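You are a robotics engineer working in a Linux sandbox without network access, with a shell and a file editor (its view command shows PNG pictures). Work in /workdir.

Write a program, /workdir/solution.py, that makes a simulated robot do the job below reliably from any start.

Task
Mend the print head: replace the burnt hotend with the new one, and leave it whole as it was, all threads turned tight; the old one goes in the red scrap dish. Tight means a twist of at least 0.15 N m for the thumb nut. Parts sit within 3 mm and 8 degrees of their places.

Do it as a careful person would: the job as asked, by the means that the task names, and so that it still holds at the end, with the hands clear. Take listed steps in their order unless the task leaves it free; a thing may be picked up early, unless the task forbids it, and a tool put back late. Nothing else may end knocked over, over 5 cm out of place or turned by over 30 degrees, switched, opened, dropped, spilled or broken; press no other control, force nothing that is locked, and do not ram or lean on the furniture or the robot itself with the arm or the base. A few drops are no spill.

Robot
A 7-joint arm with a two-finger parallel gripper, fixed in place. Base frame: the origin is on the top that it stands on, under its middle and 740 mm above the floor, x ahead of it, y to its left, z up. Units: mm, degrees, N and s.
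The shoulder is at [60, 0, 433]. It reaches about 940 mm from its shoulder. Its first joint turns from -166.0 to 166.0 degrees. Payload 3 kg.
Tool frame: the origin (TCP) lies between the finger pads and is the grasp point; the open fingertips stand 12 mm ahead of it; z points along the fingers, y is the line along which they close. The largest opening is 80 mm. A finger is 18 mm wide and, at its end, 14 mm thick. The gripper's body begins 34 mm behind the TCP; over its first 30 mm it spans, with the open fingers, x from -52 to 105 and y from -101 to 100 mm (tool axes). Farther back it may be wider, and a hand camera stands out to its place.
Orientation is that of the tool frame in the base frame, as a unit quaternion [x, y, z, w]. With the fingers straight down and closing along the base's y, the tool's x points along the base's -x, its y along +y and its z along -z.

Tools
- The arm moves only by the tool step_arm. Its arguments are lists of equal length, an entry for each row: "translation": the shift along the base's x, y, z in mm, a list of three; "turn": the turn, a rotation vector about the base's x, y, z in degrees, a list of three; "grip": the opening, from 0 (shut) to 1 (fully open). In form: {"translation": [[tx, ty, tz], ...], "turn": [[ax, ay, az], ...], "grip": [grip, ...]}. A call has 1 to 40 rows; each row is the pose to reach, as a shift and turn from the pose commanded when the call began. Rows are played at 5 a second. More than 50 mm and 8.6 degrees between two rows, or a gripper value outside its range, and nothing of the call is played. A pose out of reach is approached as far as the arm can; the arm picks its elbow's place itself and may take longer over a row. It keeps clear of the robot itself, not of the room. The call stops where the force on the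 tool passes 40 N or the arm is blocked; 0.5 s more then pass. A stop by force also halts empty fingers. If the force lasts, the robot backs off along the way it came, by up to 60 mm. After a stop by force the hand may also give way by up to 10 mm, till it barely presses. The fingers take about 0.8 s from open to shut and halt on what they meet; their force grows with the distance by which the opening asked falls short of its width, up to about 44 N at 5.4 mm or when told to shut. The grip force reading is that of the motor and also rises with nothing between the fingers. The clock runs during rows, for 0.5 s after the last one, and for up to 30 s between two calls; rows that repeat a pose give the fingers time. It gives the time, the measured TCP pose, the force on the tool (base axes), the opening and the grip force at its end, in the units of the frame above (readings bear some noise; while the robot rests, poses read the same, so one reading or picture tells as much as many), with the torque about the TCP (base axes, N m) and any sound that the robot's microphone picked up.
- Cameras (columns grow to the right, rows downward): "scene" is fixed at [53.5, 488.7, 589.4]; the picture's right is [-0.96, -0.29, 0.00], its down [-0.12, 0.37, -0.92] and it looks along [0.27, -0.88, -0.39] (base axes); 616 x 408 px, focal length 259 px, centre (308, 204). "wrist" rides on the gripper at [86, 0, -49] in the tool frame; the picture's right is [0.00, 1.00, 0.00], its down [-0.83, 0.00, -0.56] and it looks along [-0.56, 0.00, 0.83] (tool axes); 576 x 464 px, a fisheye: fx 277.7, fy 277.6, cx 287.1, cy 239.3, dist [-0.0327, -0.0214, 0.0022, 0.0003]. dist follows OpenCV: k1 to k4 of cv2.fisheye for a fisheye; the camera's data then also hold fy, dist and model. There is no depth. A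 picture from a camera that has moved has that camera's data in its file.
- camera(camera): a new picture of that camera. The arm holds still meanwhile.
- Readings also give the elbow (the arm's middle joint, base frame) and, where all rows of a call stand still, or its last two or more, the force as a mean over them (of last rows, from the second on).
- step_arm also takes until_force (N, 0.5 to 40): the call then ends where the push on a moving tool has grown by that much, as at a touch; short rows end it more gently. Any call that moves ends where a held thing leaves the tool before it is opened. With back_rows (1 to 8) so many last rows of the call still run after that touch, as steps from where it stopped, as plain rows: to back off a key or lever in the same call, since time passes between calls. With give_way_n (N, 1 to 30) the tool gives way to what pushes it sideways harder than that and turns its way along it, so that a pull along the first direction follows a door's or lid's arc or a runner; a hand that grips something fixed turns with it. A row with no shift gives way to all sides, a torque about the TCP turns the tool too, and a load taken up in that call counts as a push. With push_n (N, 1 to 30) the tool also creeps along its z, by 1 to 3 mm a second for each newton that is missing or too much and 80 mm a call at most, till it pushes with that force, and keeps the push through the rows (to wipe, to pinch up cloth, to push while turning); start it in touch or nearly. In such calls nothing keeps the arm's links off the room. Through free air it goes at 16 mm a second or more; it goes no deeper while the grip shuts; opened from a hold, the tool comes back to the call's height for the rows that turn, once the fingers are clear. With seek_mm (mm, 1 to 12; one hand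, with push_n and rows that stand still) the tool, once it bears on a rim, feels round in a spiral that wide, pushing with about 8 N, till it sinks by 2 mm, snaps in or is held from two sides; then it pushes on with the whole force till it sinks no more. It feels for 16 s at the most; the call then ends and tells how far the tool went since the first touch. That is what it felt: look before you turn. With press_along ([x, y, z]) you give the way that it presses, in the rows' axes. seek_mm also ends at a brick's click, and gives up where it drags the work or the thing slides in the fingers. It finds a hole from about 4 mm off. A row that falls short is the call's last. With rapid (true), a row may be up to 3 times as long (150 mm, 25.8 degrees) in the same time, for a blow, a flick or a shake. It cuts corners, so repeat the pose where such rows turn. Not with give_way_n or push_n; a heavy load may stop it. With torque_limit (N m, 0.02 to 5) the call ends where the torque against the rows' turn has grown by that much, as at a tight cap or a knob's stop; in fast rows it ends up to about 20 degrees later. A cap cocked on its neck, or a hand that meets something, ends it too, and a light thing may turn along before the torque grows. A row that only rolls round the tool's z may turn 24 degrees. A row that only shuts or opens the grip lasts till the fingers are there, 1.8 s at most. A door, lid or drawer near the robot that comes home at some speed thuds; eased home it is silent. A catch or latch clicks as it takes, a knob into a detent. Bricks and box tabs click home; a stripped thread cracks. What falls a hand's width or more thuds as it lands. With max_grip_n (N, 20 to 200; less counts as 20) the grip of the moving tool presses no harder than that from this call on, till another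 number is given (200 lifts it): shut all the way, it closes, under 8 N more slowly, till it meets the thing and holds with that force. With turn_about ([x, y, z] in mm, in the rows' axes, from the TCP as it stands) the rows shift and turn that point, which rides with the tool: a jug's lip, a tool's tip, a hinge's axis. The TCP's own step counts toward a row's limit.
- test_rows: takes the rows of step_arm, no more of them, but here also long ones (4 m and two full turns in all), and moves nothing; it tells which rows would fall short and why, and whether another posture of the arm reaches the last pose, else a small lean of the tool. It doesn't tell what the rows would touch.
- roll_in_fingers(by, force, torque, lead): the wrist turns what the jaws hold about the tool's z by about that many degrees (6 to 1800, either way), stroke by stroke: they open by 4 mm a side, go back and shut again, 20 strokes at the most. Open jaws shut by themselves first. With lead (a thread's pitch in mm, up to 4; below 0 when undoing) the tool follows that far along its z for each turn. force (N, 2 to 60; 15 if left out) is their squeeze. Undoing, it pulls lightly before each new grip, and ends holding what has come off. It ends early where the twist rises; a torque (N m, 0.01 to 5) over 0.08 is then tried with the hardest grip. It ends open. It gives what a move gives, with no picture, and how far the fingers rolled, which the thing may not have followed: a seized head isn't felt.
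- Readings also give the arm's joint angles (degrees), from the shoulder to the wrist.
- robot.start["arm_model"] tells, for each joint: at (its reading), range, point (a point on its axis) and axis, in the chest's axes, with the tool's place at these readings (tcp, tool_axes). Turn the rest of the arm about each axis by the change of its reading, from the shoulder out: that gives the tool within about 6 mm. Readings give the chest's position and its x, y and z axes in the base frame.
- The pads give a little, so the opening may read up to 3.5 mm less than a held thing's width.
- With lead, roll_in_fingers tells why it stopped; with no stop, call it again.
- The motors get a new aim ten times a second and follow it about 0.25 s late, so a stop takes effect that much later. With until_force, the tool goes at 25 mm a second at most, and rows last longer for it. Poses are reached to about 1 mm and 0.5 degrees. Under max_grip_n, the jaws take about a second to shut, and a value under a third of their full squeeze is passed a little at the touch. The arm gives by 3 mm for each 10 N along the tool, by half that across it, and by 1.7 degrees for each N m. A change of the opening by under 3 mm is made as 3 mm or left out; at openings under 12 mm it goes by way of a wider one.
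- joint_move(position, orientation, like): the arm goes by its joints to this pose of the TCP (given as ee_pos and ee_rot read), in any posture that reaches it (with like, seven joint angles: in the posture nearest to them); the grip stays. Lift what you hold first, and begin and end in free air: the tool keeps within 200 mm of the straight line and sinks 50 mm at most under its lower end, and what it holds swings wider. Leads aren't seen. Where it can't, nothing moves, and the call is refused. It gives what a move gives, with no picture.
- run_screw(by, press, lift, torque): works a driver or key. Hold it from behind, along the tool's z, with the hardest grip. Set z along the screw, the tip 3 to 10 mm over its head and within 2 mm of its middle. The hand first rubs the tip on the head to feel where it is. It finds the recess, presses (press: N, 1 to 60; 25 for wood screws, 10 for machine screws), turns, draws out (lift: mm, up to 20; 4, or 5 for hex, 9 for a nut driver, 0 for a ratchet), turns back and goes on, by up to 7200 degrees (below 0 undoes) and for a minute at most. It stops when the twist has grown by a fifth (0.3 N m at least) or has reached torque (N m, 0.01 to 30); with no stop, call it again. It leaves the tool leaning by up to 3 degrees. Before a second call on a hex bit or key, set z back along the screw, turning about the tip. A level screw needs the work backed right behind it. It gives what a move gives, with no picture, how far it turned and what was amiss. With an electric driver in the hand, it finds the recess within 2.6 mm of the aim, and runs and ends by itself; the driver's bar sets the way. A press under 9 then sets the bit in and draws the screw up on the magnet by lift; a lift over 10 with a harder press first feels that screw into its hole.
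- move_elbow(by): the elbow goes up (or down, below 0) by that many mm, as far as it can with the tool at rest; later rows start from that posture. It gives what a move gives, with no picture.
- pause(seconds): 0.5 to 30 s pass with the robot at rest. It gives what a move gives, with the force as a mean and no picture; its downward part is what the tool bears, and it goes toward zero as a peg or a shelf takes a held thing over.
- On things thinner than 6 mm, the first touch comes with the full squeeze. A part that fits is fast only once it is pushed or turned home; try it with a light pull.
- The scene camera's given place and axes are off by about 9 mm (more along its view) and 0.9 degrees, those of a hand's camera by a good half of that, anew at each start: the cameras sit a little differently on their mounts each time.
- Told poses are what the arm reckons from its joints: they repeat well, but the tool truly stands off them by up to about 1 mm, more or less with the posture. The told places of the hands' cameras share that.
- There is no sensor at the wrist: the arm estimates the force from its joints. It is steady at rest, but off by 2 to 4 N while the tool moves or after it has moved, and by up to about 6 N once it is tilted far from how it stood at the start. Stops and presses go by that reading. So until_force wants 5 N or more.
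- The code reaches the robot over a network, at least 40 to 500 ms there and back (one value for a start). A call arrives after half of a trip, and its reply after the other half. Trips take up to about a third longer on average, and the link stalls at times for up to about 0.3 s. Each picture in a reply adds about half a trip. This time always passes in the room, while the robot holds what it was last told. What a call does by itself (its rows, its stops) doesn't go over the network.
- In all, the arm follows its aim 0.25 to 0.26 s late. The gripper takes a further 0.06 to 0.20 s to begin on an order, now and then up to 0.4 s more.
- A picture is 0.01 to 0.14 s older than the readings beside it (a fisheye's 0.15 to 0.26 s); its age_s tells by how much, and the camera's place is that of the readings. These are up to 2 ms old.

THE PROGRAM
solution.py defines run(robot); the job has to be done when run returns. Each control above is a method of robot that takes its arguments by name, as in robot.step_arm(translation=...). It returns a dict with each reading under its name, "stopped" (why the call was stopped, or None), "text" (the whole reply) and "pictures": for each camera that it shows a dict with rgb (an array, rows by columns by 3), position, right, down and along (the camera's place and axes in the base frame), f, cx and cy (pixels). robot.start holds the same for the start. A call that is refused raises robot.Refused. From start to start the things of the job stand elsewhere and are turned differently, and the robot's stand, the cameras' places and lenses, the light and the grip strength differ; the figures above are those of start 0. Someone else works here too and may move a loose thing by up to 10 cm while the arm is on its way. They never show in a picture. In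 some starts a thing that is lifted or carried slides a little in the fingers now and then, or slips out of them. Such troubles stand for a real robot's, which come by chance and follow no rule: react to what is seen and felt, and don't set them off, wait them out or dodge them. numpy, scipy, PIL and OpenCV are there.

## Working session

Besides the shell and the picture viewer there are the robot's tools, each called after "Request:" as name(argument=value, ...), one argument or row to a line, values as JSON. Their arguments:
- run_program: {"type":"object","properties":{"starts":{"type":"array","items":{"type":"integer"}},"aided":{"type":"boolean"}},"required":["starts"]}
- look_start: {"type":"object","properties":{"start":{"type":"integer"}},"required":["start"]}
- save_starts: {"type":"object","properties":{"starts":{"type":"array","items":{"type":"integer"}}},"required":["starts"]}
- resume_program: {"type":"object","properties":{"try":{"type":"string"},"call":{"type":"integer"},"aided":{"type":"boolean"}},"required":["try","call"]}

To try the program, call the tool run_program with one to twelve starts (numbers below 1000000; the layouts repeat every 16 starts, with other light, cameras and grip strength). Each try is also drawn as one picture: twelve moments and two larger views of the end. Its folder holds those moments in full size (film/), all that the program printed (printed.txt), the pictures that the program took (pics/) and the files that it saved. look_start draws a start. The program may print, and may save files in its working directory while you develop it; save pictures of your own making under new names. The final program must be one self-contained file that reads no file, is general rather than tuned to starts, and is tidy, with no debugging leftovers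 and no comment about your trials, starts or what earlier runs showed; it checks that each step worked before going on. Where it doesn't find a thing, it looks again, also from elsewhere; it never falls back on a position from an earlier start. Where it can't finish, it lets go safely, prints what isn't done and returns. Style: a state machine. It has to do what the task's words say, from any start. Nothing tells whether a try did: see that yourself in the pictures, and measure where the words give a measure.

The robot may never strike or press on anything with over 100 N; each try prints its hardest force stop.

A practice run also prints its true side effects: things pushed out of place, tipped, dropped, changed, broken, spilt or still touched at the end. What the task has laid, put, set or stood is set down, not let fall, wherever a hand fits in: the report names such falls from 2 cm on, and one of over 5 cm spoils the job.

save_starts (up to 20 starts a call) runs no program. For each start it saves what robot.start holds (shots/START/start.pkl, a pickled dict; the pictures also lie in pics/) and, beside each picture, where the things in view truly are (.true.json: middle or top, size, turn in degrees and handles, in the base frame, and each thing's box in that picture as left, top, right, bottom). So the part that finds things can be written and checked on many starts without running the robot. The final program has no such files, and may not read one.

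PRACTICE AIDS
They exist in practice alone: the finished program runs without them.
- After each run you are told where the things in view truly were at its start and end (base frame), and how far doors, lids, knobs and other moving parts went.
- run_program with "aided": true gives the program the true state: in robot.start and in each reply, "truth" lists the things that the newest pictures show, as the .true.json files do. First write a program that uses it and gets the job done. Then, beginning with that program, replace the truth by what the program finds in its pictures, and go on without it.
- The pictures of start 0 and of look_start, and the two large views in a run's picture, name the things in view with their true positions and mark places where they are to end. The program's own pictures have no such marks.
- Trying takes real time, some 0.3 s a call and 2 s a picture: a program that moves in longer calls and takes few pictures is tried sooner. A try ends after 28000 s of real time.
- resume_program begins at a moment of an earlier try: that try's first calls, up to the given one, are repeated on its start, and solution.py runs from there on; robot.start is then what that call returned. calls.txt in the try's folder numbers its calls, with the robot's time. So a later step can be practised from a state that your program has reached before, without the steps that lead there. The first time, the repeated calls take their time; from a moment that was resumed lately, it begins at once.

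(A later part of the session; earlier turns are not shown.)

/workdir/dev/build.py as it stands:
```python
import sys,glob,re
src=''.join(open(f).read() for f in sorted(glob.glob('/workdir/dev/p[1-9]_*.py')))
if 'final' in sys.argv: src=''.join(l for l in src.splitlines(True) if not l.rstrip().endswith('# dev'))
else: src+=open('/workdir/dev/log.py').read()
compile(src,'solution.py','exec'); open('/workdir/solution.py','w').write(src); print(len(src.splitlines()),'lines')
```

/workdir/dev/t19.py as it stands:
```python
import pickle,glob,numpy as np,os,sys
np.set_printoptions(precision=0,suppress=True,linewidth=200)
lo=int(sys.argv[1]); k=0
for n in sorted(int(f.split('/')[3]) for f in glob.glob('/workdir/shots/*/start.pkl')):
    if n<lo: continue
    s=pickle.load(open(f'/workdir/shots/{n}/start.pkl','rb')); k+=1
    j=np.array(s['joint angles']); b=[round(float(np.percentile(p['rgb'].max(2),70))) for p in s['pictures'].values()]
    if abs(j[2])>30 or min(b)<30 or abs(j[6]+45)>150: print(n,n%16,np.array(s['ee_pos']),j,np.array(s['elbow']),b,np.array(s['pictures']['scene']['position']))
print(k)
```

Request:
run_program(
  starts=[191,239,278,138,182],
  aided=true,
)

```text
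start 191: the program ran to its end; ended at 34 s after 33 calls; force stops 0; side effects: none; picture: runs/063_start191/film.png
truly, at the start (base frame, mm): new hotend middle [120.0, 507.0, 11.0], turned -162.0 degrees; hotend clamp middle [270.0, 579.0, 67.0], turned 45.0 degrees; thumb nut middle [284.0, 593.0, 78.0], turned 45.0 degrees; fan duct middle [290.0, 558.0, 55.0], turned 45.0 degrees; burnt hotend middle [287.0, 562.0, 50.0], turned 45.0 degrees; red scrap dish inside top [487.0, 704.0, 4.0], turned 27.0 degrees; filament spool middle [-369.0, 383.0, 32.0], turned 45.0 degrees
truly, at the end (base frame, mm): new hotend middle [120.0, 507.0, 11.0], turned -162.0 degrees; hotend clamp middle [270.0, 579.0, 67.0], turned 45.0 degrees; thumb nut middle [284.0, 593.0, 78.0], turned 45.0 degrees; fan duct middle [290.0, 558.0, 55.0], turned 45.0 degrees; burnt hotend middle [287.0, 562.0, 50.0], turned 45.0 degrees; red scrap dish inside top [487.0, 704.0, 4.0], turned 27.0 degrees; leaflet middle [71.0, 691.0, 133.0], turned 46.0 degrees; red scrap dish middle [487.0, 704.0, 14.0], turned 27.0 degrees
measured; joints [53.6, 39.1, 13.4, 114.7, -17.9, 28.3, -121.9] elbow [199.9, 222.0, 627.1]

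start 239: the program ran to its end; ended at 29 s after 21 calls; force stops 0; side effects: none; picture: runs/063_start239/film.png
truly, at the start (base frame, mm): new hotend middle [120.0, 507.0, 11.0], turned -162.0 degrees; hotend clamp middle [270.0, 579.0, 67.0], turned 45.0 degrees; thumb nut middle [284.0, 593.0, 78.0], turned 45.0 degrees; fan duct middle [290.0, 558.0, 55.0], turned 45.0 degrees; burnt hotend middle [287.0, 562.0, 50.0], turned 45.0 degrees; red scrap dish inside top [487.0, 704.0, 4.0], turned 27.0 degrees; filament spool middle [-369.0, 383.0, 32.0], turned 45.0 degrees; leaflet middle [71.0, 691.0, 133.0], turned 46.0 degrees
truly, at the end (base frame, mm): new hotend middle [120.0, 507.0, 11.0], turned -162.0 degrees; hotend clamp middle [270.0, 579.0, 67.0], turned 45.0 degrees; thumb nut middle [284.0, 593.0, 78.0], turned 45.0 degrees; fan duct middle [290.0, 558.0, 55.0], turned 45.0 degrees; burnt hotend middle [287.0, 562.0, 50.0], turned 45.0 degrees; red scrap dish inside top [487.0, 704.0, 4.0], turned 27.0 degrees; leaflet middle [71.0, 691.0, 133.0], turned 46.0 degrees; red scrap dish middle [487.0, 704.0, 14.0], turned 27.0 degrees
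print head, find_head: the arm was held up (stopped in row 2: the arm was blocked (arm near the robot's body); the commanded pose is now the measured one)
measured; joints [52.8, 39.0, 14.2, 115.2, -19.3, 28.3, -120.8] elbow [201.8, 220.0, 628.0]

start 278: the program ran to its end; ended at 41 s after 28 calls; force stops 0; side effects: none; picture: runs/063_start278/film.png
truly, at the start (base frame, mm): new hotend middle [78.0, 475.0, 11.0], turned -159.0 degrees; hotend clamp middle [128.0, 578.0, 67.0], turned 45.0 degrees; thumb nut middle [143.0, 593.0, 78.0], turned 45.0 degrees; fan duct middle [149.0, 558.0, 55.0], turned 45.0 degrees; burnt hotend middle [145.0, 562.0, 50.0], turned 45.0 degrees; red scrap dish inside top [256.0, 643.0, 4.0], turned 62.0 degrees; filament spool middle [-510.0, 382.0, 32.0], turned 45.0 degrees; leaflet middle [-15.0, 742.0, 133.0], turned 50.0 degrees
truly, at the end (base frame, mm): new hotend middle [78.0, 475.0, 11.0], turned -159.0 degrees; hotend clamp middle [128.0, 578.0, 67.0], turned 45.0 degrees; thumb nut middle [143.0, 593.0, 78.0], turned 45.0 degrees; fan duct middle [149.0, 558.0, 55.0], turned 45.0 degrees; burnt hotend middle [145.0, 562.0, 50.0], turned 45.0 degrees; red scrap dish inside top [256.0, 643.0, 4.0], turned 62.0 degrees; red scrap dish middle [256.0, 643.0, 14.0], turned 62.0 degrees; leaflet middle [-15.0, 742.0, 133.0], turned 50.0 degrees; stepper motor middle [511.0, 733.0, 31.0], turned 35.0 degrees
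measured; joints [64.4, 35.4, 15.8, 123.2, -22.6, 24.2, -103.8] elbow [147.1, 233.1, 645.1]

start 138: the program ran to its end; ended at 47 s after 32 calls; force stops 0; side effects: none; picture: runs/063_start138/film.png
truly, at the start (base frame, mm): new hotend middle [59.0, 417.0, 11.0], turned 114.0 degrees; hotend clamp middle [128.0, 508.0, 67.0], turned 45.0 degrees; thumb nut middle [143.0, 522.0, 78.0], turned 45.0 degrees; fan duct middle [149.0, 487.0, 55.0], turned 45.0 degrees; red scrap dish inside top [267.0, 583.0, 4.0], turned 59.0 degrees; leaflet middle [-54.0, 608.0, 133.0], turned 48.0 degrees; filament spool middle [-510.0, 312.0, 32.0], turned 45.0 degrees
truly, at the end (base frame, mm): new hotend middle [59.0, 417.0, 11.0], turned 114.0 degrees; hotend clamp middle [128.0, 508.0, 67.0], turned 45.0 degrees; thumb nut middle [143.0, 522.0, 78.0], turned 45.0 degrees; fan duct middle [149.0, 487.0, 55.0], turned 45.0 degrees; burnt hotend middle [145.0, 491.0, 50.0], turned 45.0 degrees; red scrap dish inside top [267.0, 583.0, 4.0], turned 59.0 degrees; red scrap dish middle [267.0, 583.0, 14.0], turned 59.0 degrees; leaflet middle [-54.0, 608.0, 133.0], turned 48.0 degrees; stepper motor middle [511.0, 663.0, 31.0], turned 35.0 degrees
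measured; joints [64.3, 29.2, 13.8, 135.7, -24.0, 17.3, -102.7] elbow [139.8, 210.0, 669.9]

start 182: the program ran to its end; ended at 28 s after 20 calls; force stops 0; side effects: none; picture: runs/063_start182/film.png
truly, at the start (base frame, mm): new hotend middle [78.0, 475.0, 11.0], turned -159.0 degrees; hotend clamp middle [128.0, 578.0, 67.0], turned 45.0 degrees; thumb nut middle [143.0, 593.0, 78.0], turned 45.0 degrees; fan duct middle [149.0, 558.0, 55.0], turned 45.0 degrees; burnt hotend middle [145.0, 562.0, 50.0], turned 45.0 degrees; red scrap dish inside top [256.0, 643.0, 4.0], turned 62.0 degrees
truly, at the end (base frame, mm): new hotend middle [78.0, 475.0, 11.0], turned -159.0 degrees; hotend clamp middle [128.0, 578.0, 67.0], turned 45.0 degrees; thumb nut middle [143.0, 593.0, 78.0], turned 45.0 degrees; fan duct middle [149.0, 558.0, 55.0], turned 45.0 degrees; burnt hotend middle [145.0, 562.0, 50.0], turned 45.0 degrees; red scrap dish inside top [256.0, 643.0, 4.0], turned 62.0 degrees; red scrap dish middle [256.0, 643.0, 14.0], turned 62.0 degrees; leaflet middle [-15.0, 742.0, 133.0], turned 50.0 degrees
measured; joints [63.4, 36.2, 16.5, 122.0, -23.7, 24.5, -103.3] elbow [151.0, 234.9, 641.0]
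```

```bash
cd /workdir/runs; for s in 191 239 278; do echo == $s; sed '/measure_head/q' 063_start$s/log.txt | cut -c1-170 | head -30; done
```

```text
== 191
        . 0 0.0 [-79.2 326.3 318. ] yaw 0 J3 66.4 J7 73.4 F [0. 0. 0.] w 80.0 
find_head  call 0 t 0.0
        . 1 1.4 [-78.8 325.8 420. ] yaw 0 J3 53.3 J7 74.3 F [0.3 1.  1.5] w 80.0 
    step [False, False, True] [50.0, -60.1, 53.3, 149.5, 44.9, 80.5, 74.3]
        . 2 3.2 [-102.3  381.2  419.8] yaw 0 J3 62.9 J7 72.4 F [ 0.5 -0.5  0.1] w 80.0 
    step [False, True, False] [36.8, -58.7, 62.9, 139.5, 50.2, 81.9, 72.4]
        . 3 6.1 [-243.9  282.4  444.8] yaw 24 J3 59.0 J7 59.6 F [0.7 0.  1.1] w 80.0 
    step [False, True, False] [42.9, -87.5, 59.0, 134.3, 65.5, 109.6, 59.6]
        . 4 8.1 [-331.9  133.7  470.5] yaw 48 J3 57.3 J7 61.4 F [-0.1 -0.3  0.4] w 80.0 
        . 5 12.5 [244.8 320.3 419.9] yaw 60 J3 -1.4 J7 0.9 F [-0.3  0.6  1.4] w 80.0 
        . 6 13.5 [244.8 320.3 419.9] yaw 60 J3 -1.5 J7 0.4 F [ 0.3 -0.1  0.8] w 80.0 
        . 7 14.9 [245.3 320.2 339.8] yaw 60 J3 -1.1 J7 0.1 F [ 0.3 -1.2  0.6] w 80.0 
      pic 0 call 8
measure_head  call 8 t 14.9
== 239
        . 0 0.0 [-137.8  400.7  311.4] yaw 0 J3 -2.0 J7 116.6 F [ 0.   0.1 -0.1] w 79.9 
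find_head  call 0 t 0.0
        . 1 0.8 [-137.6  401.   311.8] yaw 0 J3 -1.7 J7 116.5 F [-0.5  0.   1.1] w 79.9 stopped in row 2: the arm was blocked (arm near the robot's body); the commanded p
TROUBLE <run_path>.Trouble: the arm was held up (stopped in row 2: the arm was blocked (arm near the robot's body); the commanded pose is now the measured one)
recover  call 1 t 0.8
find_head  call 1 t 0.8
        . 2 2.3 [-137.2  400.9  419.2] yaw 0 J3 -6.9 J7 118.1 F [-0.6  0.4  0.9] w 79.9 
        . 3 5.9 [245.3 320.  420. ] yaw 60 J3 -1.1 J7 0.7 F [0.  0.5 1.8] w 79.9 
        . 4 6.9 [245.  320.1 419.6] yaw 60 J3 -1.2 J7 0.6 F [-0.3 -0.1  2.2] w 79.9 
        . 5 8.4 [244.8 319.9 340.2] yaw 60 J3 -0.7 J7 0.4 F [ 0.5 -0.4  0.8] w 79.9 
      pic 0 call 6
measure_head  call 6 t 8.4
== 278
        . 0 0.0 [-246.7  502.4  296.7] yaw 0 J3 103.4 J7 87.0 F [0.1 0.  0. ] w 80.1 
find_head  call 0 t 0.0
        . 1 1.7 [-246.2  501.9  419.9] yaw 0 J3 87.7 J7 88.3 F [ 1.4 -0.3  0.2] w 80.1 
    step [False, True] [13.2, -50.5, 87.7, 107.1, 51.4, 81.0, 88.3]
        . 2 5.1 [-385.1  307.2  445.2] yaw 24 J3 78.2 J7 86.1 F [1.1 0.9 1.3] w 80.1 
    step [False, True] [46.6, -51.3, 78.2, 114.5, 50.2, 83.7, 86.1]
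        . 3 8.3 [-429.    91.2  470. ] yaw 48 J3 68.9 J7 83.0 F [ 1.8  1.4 -0.3] w 80.1 
        . 4 14.2 [244.6 320.2 419.4] yaw 60 J3 -1.0 J7 0.3 F [0.4 0.6 1.2] w 80.1 
        . 5 15.4 [244.5 320.4 419.6] yaw 60 J3 -0.9 J7 0.3 F [0.5 0.6 1.3] w 80.1 
        . 6 17.0 [244.8 320.8 339.6] yaw 60 J3 -0.4 J7 0.0 F [1.4 1.  1.1] w 80.1 
      pic 0 call 7
measure_head  call 7 t 17.0
```

Request:
save_starts(
  starts=[305,307,308,309,310,311,314,315,316,317,319,321,323,324,325,326,327,330,331,332],
)

```text
shots/305: start.pkl, pics/000_scene.true.json, pics/000_wrist.true.json
shots/307: start.pkl, pics/000_scene.true.json, pics/000_wrist.true.json
shots/308: start.pkl, pics/000_scene.true.json, pics/000_wrist.true.json
shots/309: start.pkl, pics/000_scene.true.json, pics/000_wrist.true.json
shots/310: start.pkl, pics/000_scene.true.json, pics/000_wrist.true.json
shots/311: start.pkl, pics/000_scene.true.json, pics/000_wrist.true.json
shots/314: start.pkl, pics/000_scene.true.json, pics/000_wrist.true.json
shots/315: start.pkl, pics/000_scene.true.json, pics/000_wrist.true.json
shots/316: start.pkl, pics/000_scene.true.json, pics/000_wrist.true.json
shots/317: start.pkl, pics/000_scene.true.json, pics/000_wrist.true.json
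shots/319: start.pkl, pics/000_scene.true.json, pics/000_wrist.true.json
shots/321: start.pkl, pics/000_scene.true.json, pics/000_wrist.true.json
shots/323: start.pkl, pics/000_scene.true.json, pics/000_wrist.true.json
shots/324: start.pkl, pics/000_scene.true.json, pics/000_wrist.true.json
shots/325: start.pkl, pics/000_scene.true.json, pics/000_wrist.true.json
shots/326: start.pkl, pics/000_scene.true.json, pics/000_wrist.true.json
shots/327: start.pkl, pics/000_scene.true.json, pics/000_wrist.true.json
shots/330: start.pkl, pics/000_scene.true.json, pics/000_wrist.true.json
shots/331: start.pkl, pics/000_scene.true.json, pics/000_wrist.true.json
shots/332: start.pkl, pics/000_scene.true.json, pics/000_wrist.true.json
```

Request:
save_starts(
  starts=[333,335,337,339,340,341,342,343,346,347,348,349,351,353,355,356,357,358,359,362],
)

```text
shots/333: start.pkl, pics/000_scene.true.json, pics/000_wrist.true.json
shots/335: start.pkl, pics/000_scene.true.json, pics/000_wrist.true.json
shots/337: start.pkl, pics/000_scene.true.json, pics/000_wrist.true.json
shots/339: start.pkl, pics/000_scene.true.json, pics/000_wrist.true.json
shots/340: start.pkl, pics/000_scene.true.json, pics/000_wrist.true.json
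shots/341: start.pkl, pics/000_scene.true.json, pics/000_wrist.true.json
shots/342: start.pkl, pics/000_scene.true.json, pics/000_wrist.true.json
shots/343: start.pkl, pics/000_scene.true.json, pics/000_wrist.true.json
shots/346: start.pkl, pics/000_scene.true.json, pics/000_wrist.true.json
shots/347: start.pkl, pics/000_scene.true.json, pics/000_wrist.true.json
shots/348: start.pkl, pics/000_scene.true.json, pics/000_wrist.true.json
shots/349: start.pkl, pics/000_scene.true.json, pics/000_wrist.true.json
shots/351: start.pkl, pics/000_scene.true.json, pics/000_wrist.true.json
shots/353: start.pkl, pics/000_scene.true.json, pics/000_wrist.true.json
shots/355: start.pkl, pics/000_scene.true.json, pics/000_wrist.true.json
shots/356: start.pkl, pics/000_scene.true.json, pics/000_wrist.true.json
shots/357: start.pkl, pics/000_scene.true.json, pics/000_wrist.true.json
shots/358: start.pkl, pics/000_scene.true.json, pics/000_wrist.true.json
shots/359: start.pkl, pics/000_scene.true.json, pics/000_wrist.true.json
shots/362: start.pkl, pics/000_scene.true.json, pics/000_wrist.true.json
```

Request:
save_starts(
  starts=[363,364,365,367,369,371,372,373,374,375,378,379,380,381,383,385,387,388,389,390],
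)

```text
shots/363: start.pkl, pics/000_scene.true.json, pics/000_wrist.true.json
shots/364: start.pkl, pics/000_scene.true.json, pics/000_wrist.true.json
shots/365: start.pkl, pics/000_scene.true.json, pics/000_wrist.true.json
shots/367: start.pkl, pics/000_scene.true.json, pics/000_wrist.true.json
shots/369: start.pkl, pics/000_scene.true.json, pics/000_wrist.true.json
shots/371: start.pkl, pics/000_scene.true.json, pics/000_wrist.true.json
shots/372: start.pkl, pics/000_scene.true.json, pics/000_wrist.true.json
shots/373: start.pkl, pics/000_scene.true.json, pics/000_wrist.true.json
shots/374: start.pkl, pics/000_scene.true.json, pics/000_wrist.true.json
shots/375: start.pkl, pics/000_scene.true.json, pics/000_wrist.true.json
shots/378: start.pkl, pics/000_scene.true.json, pics/000_wrist.true.json
shots/379: start.pkl, pics/000_scene.true.json, pics/000_wrist.true.json
shots/380: start.pkl, pics/000_scene.true.json, pics/000_wrist.true.json
shots/381: start.pkl, pics/000_scene.true.json, pics/000_wrist.true.json
shots/383: start.pkl, pics/000_scene.true.json, pics/000_wrist.true.json
shots/385: start.pkl, pics/000_scene.true.json, pics/000_wrist.true.json
shots/387: start.pkl, pics/000_scene.true.json, pics/000_wrist.true.json
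shots/388: start.pkl, pics/000_scene.true.json, pics/000_wrist.true.json
shots/389: start.pkl, pics/000_scene.true.json, pics/000_wrist.true.json
shots/390: start.pkl, pics/000_scene.true.json, pics/000_wrist.true.json
```

Request:
save_starts(
  starts=[391,394,395,396,397,399,401,403,404,405,406,407,410,411,412,413,415,417,419,420],
)

```text
shots/391: start.pkl, pics/000_scene.true.json, pics/000_wrist.true.json
shots/394: start.pkl, pics/000_scene.true.json, pics/000_wrist.true.json
shots/395: start.pkl, pics/000_scene.true.json, pics/000_wrist.true.json
shots/396: start.pkl, pics/000_scene.true.json, pics/000_wrist.true.json
shots/397: start.pkl, pics/000_scene.true.json, pics/000_wrist.true.json
shots/399: start.pkl, pics/000_scene.true.json, pics/000_wrist.true.json
shots/401: start.pkl, pics/000_scene.true.json, pics/000_wrist.true.json
shots/403: start.pkl, pics/000_scene.true.json, pics/000_wrist.true.json
shots/404: start.pkl, pics/000_scene.true.json, pics/000_wrist.true.json
shots/405: start.pkl, pics/000_scene.true.json, pics/000_wrist.true.json
shots/406: start.pkl, pics/000_scene.true.json, pics/000_wrist.true.json
shots/407: start.pkl, pics/000_scene.true.json, pics/000_wrist.true.json
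shots/410: start.pkl, pics/000_scene.true.json, pics/000_wrist.true.json
shots/411: start.pkl, pics/000_scene.true.json, pics/000_wrist.true.json
shots/412: start.pkl, pics/000_scene.true.json, pics/000_wrist.true.json
shots/413: start.pkl, pics/000_scene.true.json, pics/000_wrist.true.json
shots/415: start.pkl, pics/000_scene.true.json, pics/000_wrist.true.json
shots/417: start.pkl, pics/000_scene.true.json, pics/000_wrist.true.json
shots/419: start.pkl, pics/000_scene.true.json, pics/000_wrist.true.json
shots/420: start.pkl, pics/000_scene.true.json, pics/000_wrist.true.json
```

Request:
save_starts(
  starts=[421,422,423,426,427,428,429,431,433,435,436,437,438,439,442,443,444,445,447,449],
)

```text
shots/421: start.pkl, pics/000_scene.true.json, pics/000_wrist.true.json
shots/422: start.pkl, pics/000_scene.true.json, pics/000_wrist.true.json
shots/423: start.pkl, pics/000_scene.true.json, pics/000_wrist.true.json
shots/426: start.pkl, pics/000_scene.true.json, pics/000_wrist.true.json
shots/427: start.pkl, pics/000_scene.true.json, pics/000_wrist.true.json
shots/428: start.pkl, pics/000_scene.true.json, pics/000_wrist.true.json
shots/429: start.pkl, pics/000_scene.true.json, pics/000_wrist.true.json
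shots/431: start.pkl, pics/000_scene.true.json, pics/000_wrist.true.json
shots/433: start.pkl, pics/000_scene.true.json, pics/000_wrist.true.json
shots/435: start.pkl, pics/000_scene.true.json, pics/000_wrist.true.json
shots/436: start.pkl, pics/000_scene.true.json, pics/000_wrist.true.json
shots/437: start.pkl, pics/000_scene.true.json, pics/000_wrist.true.json
shots/438: start.pkl, pics/000_scene.true.json, pics/000_wrist.true.json
shots/439: start.pkl, pics/000_scene.true.json, pics/000_wrist.true.json
shots/442: start.pkl, pics/000_scene.true.json, pics/000_wrist.true.json
shots/443: start.pkl, pics/000_scene.true.json, pics/000_wrist.true.json
shots/444: start.pkl, pics/000_scene.true.json, pics/000_wrist.true.json
shots/445: start.pkl, pics/000_scene.true.json, pics/000_wrist.true.json
shots/447: start.pkl, pics/000_scene.true.json, pics/000_wrist.true.json
shots/449: start.pkl, pics/000_scene.true.json, pics/000_wrist.true.json
```

```bash
cd /workdir/dev; sed -i 's/if abs(j\[2\])>30 or min(b)<30 or abs(j\[6\]+45)>150/if abs(j[2])>45 or min(b)<60 or abs(j[6]+45)>152 or s["ee_pos"][0]<-90/; s/,np.array(s\[.pictures.\]\[.scene.\]\[.position.\]))/)/' t19.py; python t19.py 300
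```

```text
307 3 [-88. 324. 285.] [ 48. -49.  74. 158.  59.  58.  73.] [-148. -115.  657.] [183, 145]
311 7 [-134.  540.  274.] [130.  18. -20. 122.   9.  42. 104.] [-26. 148. 711.] [167, 136]
325 5 [-205.  441.  301.] [  39.   53.   88.  128.  -60.   67. -199.] [204. 225. 621.] [146, 126]
341 5 [-33. 433. 351.] [ 56. -17.  46. 144.  16.  49.  90.] [-10.   4. 752.] [161, 136]
356 4 [-177.  425.  357.] [  30.   58.  100.  131.  -59.   76. -200.] [243. 201. 614.] [151, 139]
365 13 [ -9. 409. 294.] [ 47. -16.  55. 152.  20.  39.  85.] [-16.  18. 750.] [141, 127]
369 1 [-180.  498.  290.] [126.  12. -11. 126.   3.  42. 113.] [-13. 126. 725.] [168, 123]
375 7 [-163.  402.  314.] [  27.   58.   97.  138.  -63.   71. -198.] [257. 193. 608.] [174, 151]
381 13 [-158.  363.  355.] [  23.   65.  107.  142.  -62.   80. -194.] [284. 179. 589.] [153, 123]
385 1 [-253.  499.  275.] [  8. -51. 105. 114.  57.  64.  87.] [-209.   44.  613.] [160, 127]
390 6 [-201.  356.  374.] [  30.   62.  108.  138.  -58.   80. -190.] [252. 201. 605.] [164, 139]
391 7 [-260.  496.  348.] [ 12. -51.  96. 112.  54.  72.  89.] [-202.   26.  626.] [168, 162]
394 10 [-168.  534.  354.] [127.  11. -14. 117.   3.  53. 111.] [ -6. 121. 729.] [150, 130]
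403 3 [-56. 424. 319.] [ 55. -13.  51. 147.  15.  43.  94.] [ -5.  18. 753.] [147, 134]
404 4 [-140.  367.  274.] [  22.   59.   95.  146.  -68.   67. -195.] [277. 174. 603.] [168, 155]
405 5 [-134.  363.  270.] [  20.   58.   95.  148.  -68.   66. -196.] [281. 169. 604.] [191, 168]
406 6 [-140.  477.  352.] [111.   0.   2. 130.   0.  49. 113.] [ 27.  78. 748.] [156, 137]
410 10 [-141.  360.  371.] [  20.   67.  110.  143.  -60.   83. -195.] [298. 167. 583.] [168, 135]
412 12 [-106.  396.  292.] [ 81.  -8.  33. 150.   7.  37. 108.] [ 20.  32. 756.] [146, 141]
417 1 [ -6. 425. 312.] [ 43. -16.  57. 148.  20.  43.  84.] [-20.  19. 749.] [192, 179]
428 12 [-38. 410. 288.] [ 42. -16.  65. 150.  23.  39.  86.] [-29.  21. 747.] [152, 149]
431 15 [-80. 415. 334.] [ 74. -13.  35. 146.  10.  45. 101.] [ 13.   9. 756.] [2, 3]
433 1 [-190.  485.  343.] [126.   6.  -8. 125.   1.  49. 116.] [  4.  99. 739.] [179, 168]
435 3 [-86. 325. 330.] [ 53. -52.  64. 157.  51.  64.  76.] [-135. -133.  658.] [135, 117]
436 4 [-170.  444.  378.] [107.  -5.  10. 132.   1.  52. 116.] [ 30.  49. 755.] [131, 129]
100
```

```bash
cd /workdir; ls; ls dev; cat dev/short.sh; wc -l dev/p*.py
```

```text
dev
pics
runs
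shots
solution.py
start0
view
bak
bak2
base.py
build.py
cal.pkl
cal0.py
cal_old.pkl
cam14.npy
cam14b.npy
cs.pkl
cs.py
cs2.py
cs3.pkl
cs3.py
cs4.py
cs5.py
e1.py
e10.py
e11.py
e12.py
e13.py
e2.py
e20.py
e21.py
e3.py
e4.py
e5.py
e6.py
e7.py
e8.py
e9.py
e_torque.py
ed.py
ex.py
g.py
geo.py
h1.py
lint.py
log.py
old_p1.py
old_p2.py
p1_shapes.py
p2_vision.py
p3_arm.py
p4_job.py
probe.txt
s.sh
s1.py
s2.py
shape.json
shape.py
short.sh
t1.py
t10.py
t11.py
t12.py
t13.py
t14.py
t15.py
t16.py
t17.py
t18.py
t19.py
t2.py
t3.py
t4.py
t5.py
t6.py
t7.py
t8.py
t9.py
tl.py
vw.py
x1.py
x2.py
x3.py
x4.py
x5.py
xb.py
python /workdir/dev/build.py
cat >> /workdir/solution.py <<'E2'


def _end(self):
    print("measured; joints", self.arm.joints, "elbow", self.arm.elbow)
    return State.END
Job.survey = _end
E2
   392 dev/p1_shapes.py
   683 dev/p2_vision.py
   209 dev/p3_arm.py
   907 dev/p4_job.py
  2191 total
```

```bash
cd /workdir/dev; cat p3_arm.py
```

```text
# ---------------------------------------------------------------- the arm

class Trouble(Exception):
    """A step has not worked."""


class Lost(Trouble):
    """A thing has been looked for everywhere in vain."""


class Arm:
    """The robot's controls in terms of tool poses."""

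    SPAN = 80.0                 # the largest opening
    REACH = 707.0               # from the shoulder to the wrist, with a little to spare
    HAND, WRIST = 207.0, 88.0   # the wrist lies this far behind the TCP, and this far aside

    def __init__(self, robot):
        self.robot = robot
        model = robot.start["arm_model"]
        self.shoulder = np.add(robot.start["chest position"], model["point"][1])
        self.roll_middle = np.mean(model["range"][-1])
        self.roll_play = np.ptp(model["range"][-1]) / 2
        self.mount = np.eye(4)
        self.held_width = None
        self._read(robot.start)
        self.aim = self.tool
        self.lens = carry(inverse(self.tool), robot.start["pictures"]["wrist"]["position"])
        self.grip = min(1.0, self.width / self.SPAN)

    def _read(self, reply):
        turn = Rotation.from_quat(reply["ee_rot"]).as_rotvec(degrees=True)
        self.tool = pose(*reply["ee_pos"], turn=turn)
        self.width = reply["width"]
        self.force = np.array(reply["ft_force"])  # dev
        self.joints, self.elbow = reply["joint angles"], reply["elbow"]
        self.stopped = reply["stopped"] or ""
        LOG.call(self, reply)  # dev
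        if self.held_width and self.width < self.held_width - 12:
            self.held_width, self.aim = None, self.tool
            raise Trouble("it has slipped out of the fingers")

    def look(self):
        picture = self.robot.camera(camera="wrist")["pictures"]["wrist"]
        LOG.picture(self, picture)  # dev
        return View(picture, self.tool, self.width, self.mount)

    # -------- what the arm can do

    def bearing_of(self, tool):
        return bearing(tool[:3, 3] - self.shoulder)

    def roll_for(self, tool):
        """How far the last joint has to stand from its middle in a pose."""
        return wrapped(self.bearing_of(tool) - tilt_and_yaw(tool)[1] - self.roll_middle)

    def strain(self, tool):
        """How awkward a pose is: 0 at best, about 1 at the last joint's end, inf out of reach."""
        back = tool[:3, 3] - self.HAND * tool[:3, 2] - self.shoulder
        along = back @ tool[:3, 2]
        aside = np.linalg.norm(back - along * tool[:3, 2]) - self.WRIST
        roll = abs(self.roll_for(tool))
        if np.hypot(along, aside) > self.REACH or aside < 130 or roll > self.roll_play - 12:
            return np.inf
        return (roll / self.roll_play) ** 2

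    def with_roll(self, tool, roll):
        """The pose turned about the vertical till the last joint is that far from its middle."""
        return nudged(tool, np.array([0, 0, 0, 0, 0, self.roll_for(tool) - roll]), tool[:3, 3])

    def path(self, start, goal, step=40.0, unwind=False):
        """Poses on a straight line; with unwind, they turn the way that the last joint allows."""
        (tilt, yaw), (goal_tilt, goal_yaw) = tilt_and_yaw(start), tilt_and_yaw(goal)
        shift, turn = goal[:3, 3] - start[:3, 3], 0
        if unwind:
            turn = (wrapped(self.bearing_of(goal) - self.bearing_of(start))
                    + self.joints[-1] - self.roll_middle - self.roll_for(goal))
        turn += wrapped(goal_yaw - yaw - turn)
        count = int(max(np.linalg.norm(shift) / step,
                        (abs(turn) + 1.5 * np.linalg.norm(goal_tilt - tilt)) / 8)) + 1
        return [pose(*(start[:3, 3] + part * shift), turn=tilt + part * (goal_tilt - tilt))
                @ hand_down(0, 0, 0, yaw + part * turn) for part in np.arange(1, count + 1) / count]

    def _rows(self, poses):
        return {"translation": [(row - self.aim)[:3, 3].tolist() for row in poses],
                "turn": [turn_between(self.aim, row).tolist() for row in poses],
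                "grip": [self.grip] * len(poses)}

    def reaches(self, poses):
        """Whether the arm can travel to the first of some poses, and on through the others."""
        rows = self._rows(self.path(self.aim, poses[0], unwind=True)[2::3] + poses)
        return "short by" not in self.robot.test_rows(**rows)["text"]

    # -------- moving

    def play(self, poses, **options):
        """Go through the poses; tells whether the last was reached without a stop."""
        for first in range(0, len(poses), 20):
            batch = poses[first:first + 20]
            rows, self.aim = self._rows(batch), batch[-1]
            self._read(self.robot.step_arm(**rows, **options))
            if self.stopped:
                self.aim = self.tool
                return False
        return True

    def move(self, goal, step=40.0, **options):
        """Go straight to a pose and come to rest."""
        self._follow(self.path(self.aim, goal, step), **options)

    def route(self, start, goal):
        return self.path(start, goal, 20 if self.held_width else 40, unwind=True)

    def travel(self, route, **options):
        """Follow poses through free air, where the arm's place shows what it is aiming at."""
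        self._follow(route, **options)
        step = np.concatenate([(self.tool - self.aim)[:3, 3], turn_between(self.aim, self.tool)])
        self.aim = nudged(self.aim, 0.3 * step, self.aim[:3, 3])

    def _follow(self, path, **options):
        if not self.play(path + path[-1:], **options):
            raise Trouble(f"the arm was held up ({self.stopped})")
        self._check_arrival()

    def _check_arrival(self):
        if max(gap_between(self.tool, self.aim)) > 13:
            self.aim = self.tool
            raise Trouble("the arm has fallen short")

    def untwist(self, goal):
        """Rise if there is room, and go to a pose by the joints, so that the elbow ends up high.

        If no way is free, the arm is hooked round the robot's mast. It then swings toward its
        elbow, and stretches out first where the mast is in the hand's way as well.
        """
        with contextlib.suppress(Trouble):
            self.move(lifted_to(self.aim, goal[2, 3]))
        side = np.sign(wrapped(bearing(self.elbow - self.shoulder) - self.bearing_of(self.tool)))
        order = {"position": goal[:3, 3].tolist(),
                 "orientation": Rotation.from_matrix(goal[:3, :3]).as_quat().tolist(),
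                 "like": [self.bearing_of(goal), -30, 0, 150, 0, 60, 0]}
        for _ in range(8):
            with contextlib.suppress(self.robot.Refused):
                self._read(self.robot.joint_move(**order))
                self.aim = goal
                self._check_arrival()
                return
            out = (self.aim[:3, 3] - self.shoulder) * (1, 1, 0)
            inward = np.clip(1 - 450 / np.linalg.norm(out), 0, 0.08) * out
            swing = np.array([0, 0, 25, 0, 0, 24 * side])
            steps = [goal, nudged(shifted(self.aim, -inward), swing, self.shoulder)]
            if np.linalg.norm(out) < 520:
                steps.append(shifted(self.aim, 60 * out / np.linalg.norm(out)))
            step = next((step for step in steps if self.reaches([step])), None)
            LOG.note("step", [s is step for s in steps], self.joints)  # dev
            if step is None:
                break
            self.move(step)
            if step is goal:
                return
        raise Trouble("the arm does not come free of the mast")

    def touches(self, goal, force, step):
        """Feel straight toward a pose; tells whether a push of that force ended the move."""
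        arrived = self.play(self.path(self.aim, goal, step) + [goal], until_force=force)
        self._check_arrival()
        return not arrived

    def settle(self, goal):
        """Go to a nearby pose, and make up for what friction in the joints leaves over."""
        self.move(goal, step=5, until_force=12)
        for _ in range(3):
            shift, turn = (goal - self.tool)[:3, 3], turn_between(self.tool, goal)
            if (np.abs(shift) < (0.3, 0.3, 0.6)).all() and (np.abs(turn) < 0.4).all():
                break
            step = np.concatenate([0.6 * shift, 0.5 * turn])
            self.move(nudged(self.aim, step, self.aim[:3, 3]), until_force=12)

    def resists_pull(self, height):
        """Aim that much higher than the tool stands; tells whether the held thing stays put."""
        before = self.tool[2, 3]
        self.move(raised(self.aim, before + height - self.aim[2, 3]), step=1.5)
        LOG.note("pull", self.tool[2, 3] - before, self.force)  # dev
        return self.tool[2, 3] - before < 0.35 * height

    # -------- the fingers

    def open(self, width=SPAN):
        self.held_width = None
        self.grip = min(1.0, width / self.SPAN)
        self.play([self.aim] * 2)

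    def shut(self, width):
        """Grip a thing of about that width."""
        self.grip = 0.0
        self.play([self.aim] * 5, max_grip_n=200)
        if not width - 4 < self.width < width + 2.5:
            raise Trouble(f"the fingers have shut to {self.width} mm instead of {width} mm")
        self.held_width = self.width

    def roll(self, by, lead, torque):
        """Turn a nut stroke by stroke; gives the reason why the turning ended."""
        self.held_width = None
        reply = self.robot.roll_in_fingers(by=by, force=50, lead=lead, torque=torque)
        self._read(reply)
        self.aim, self.grip = self.tool, min(1.0, self.width / self.SPAN)
        return self.stopped
```

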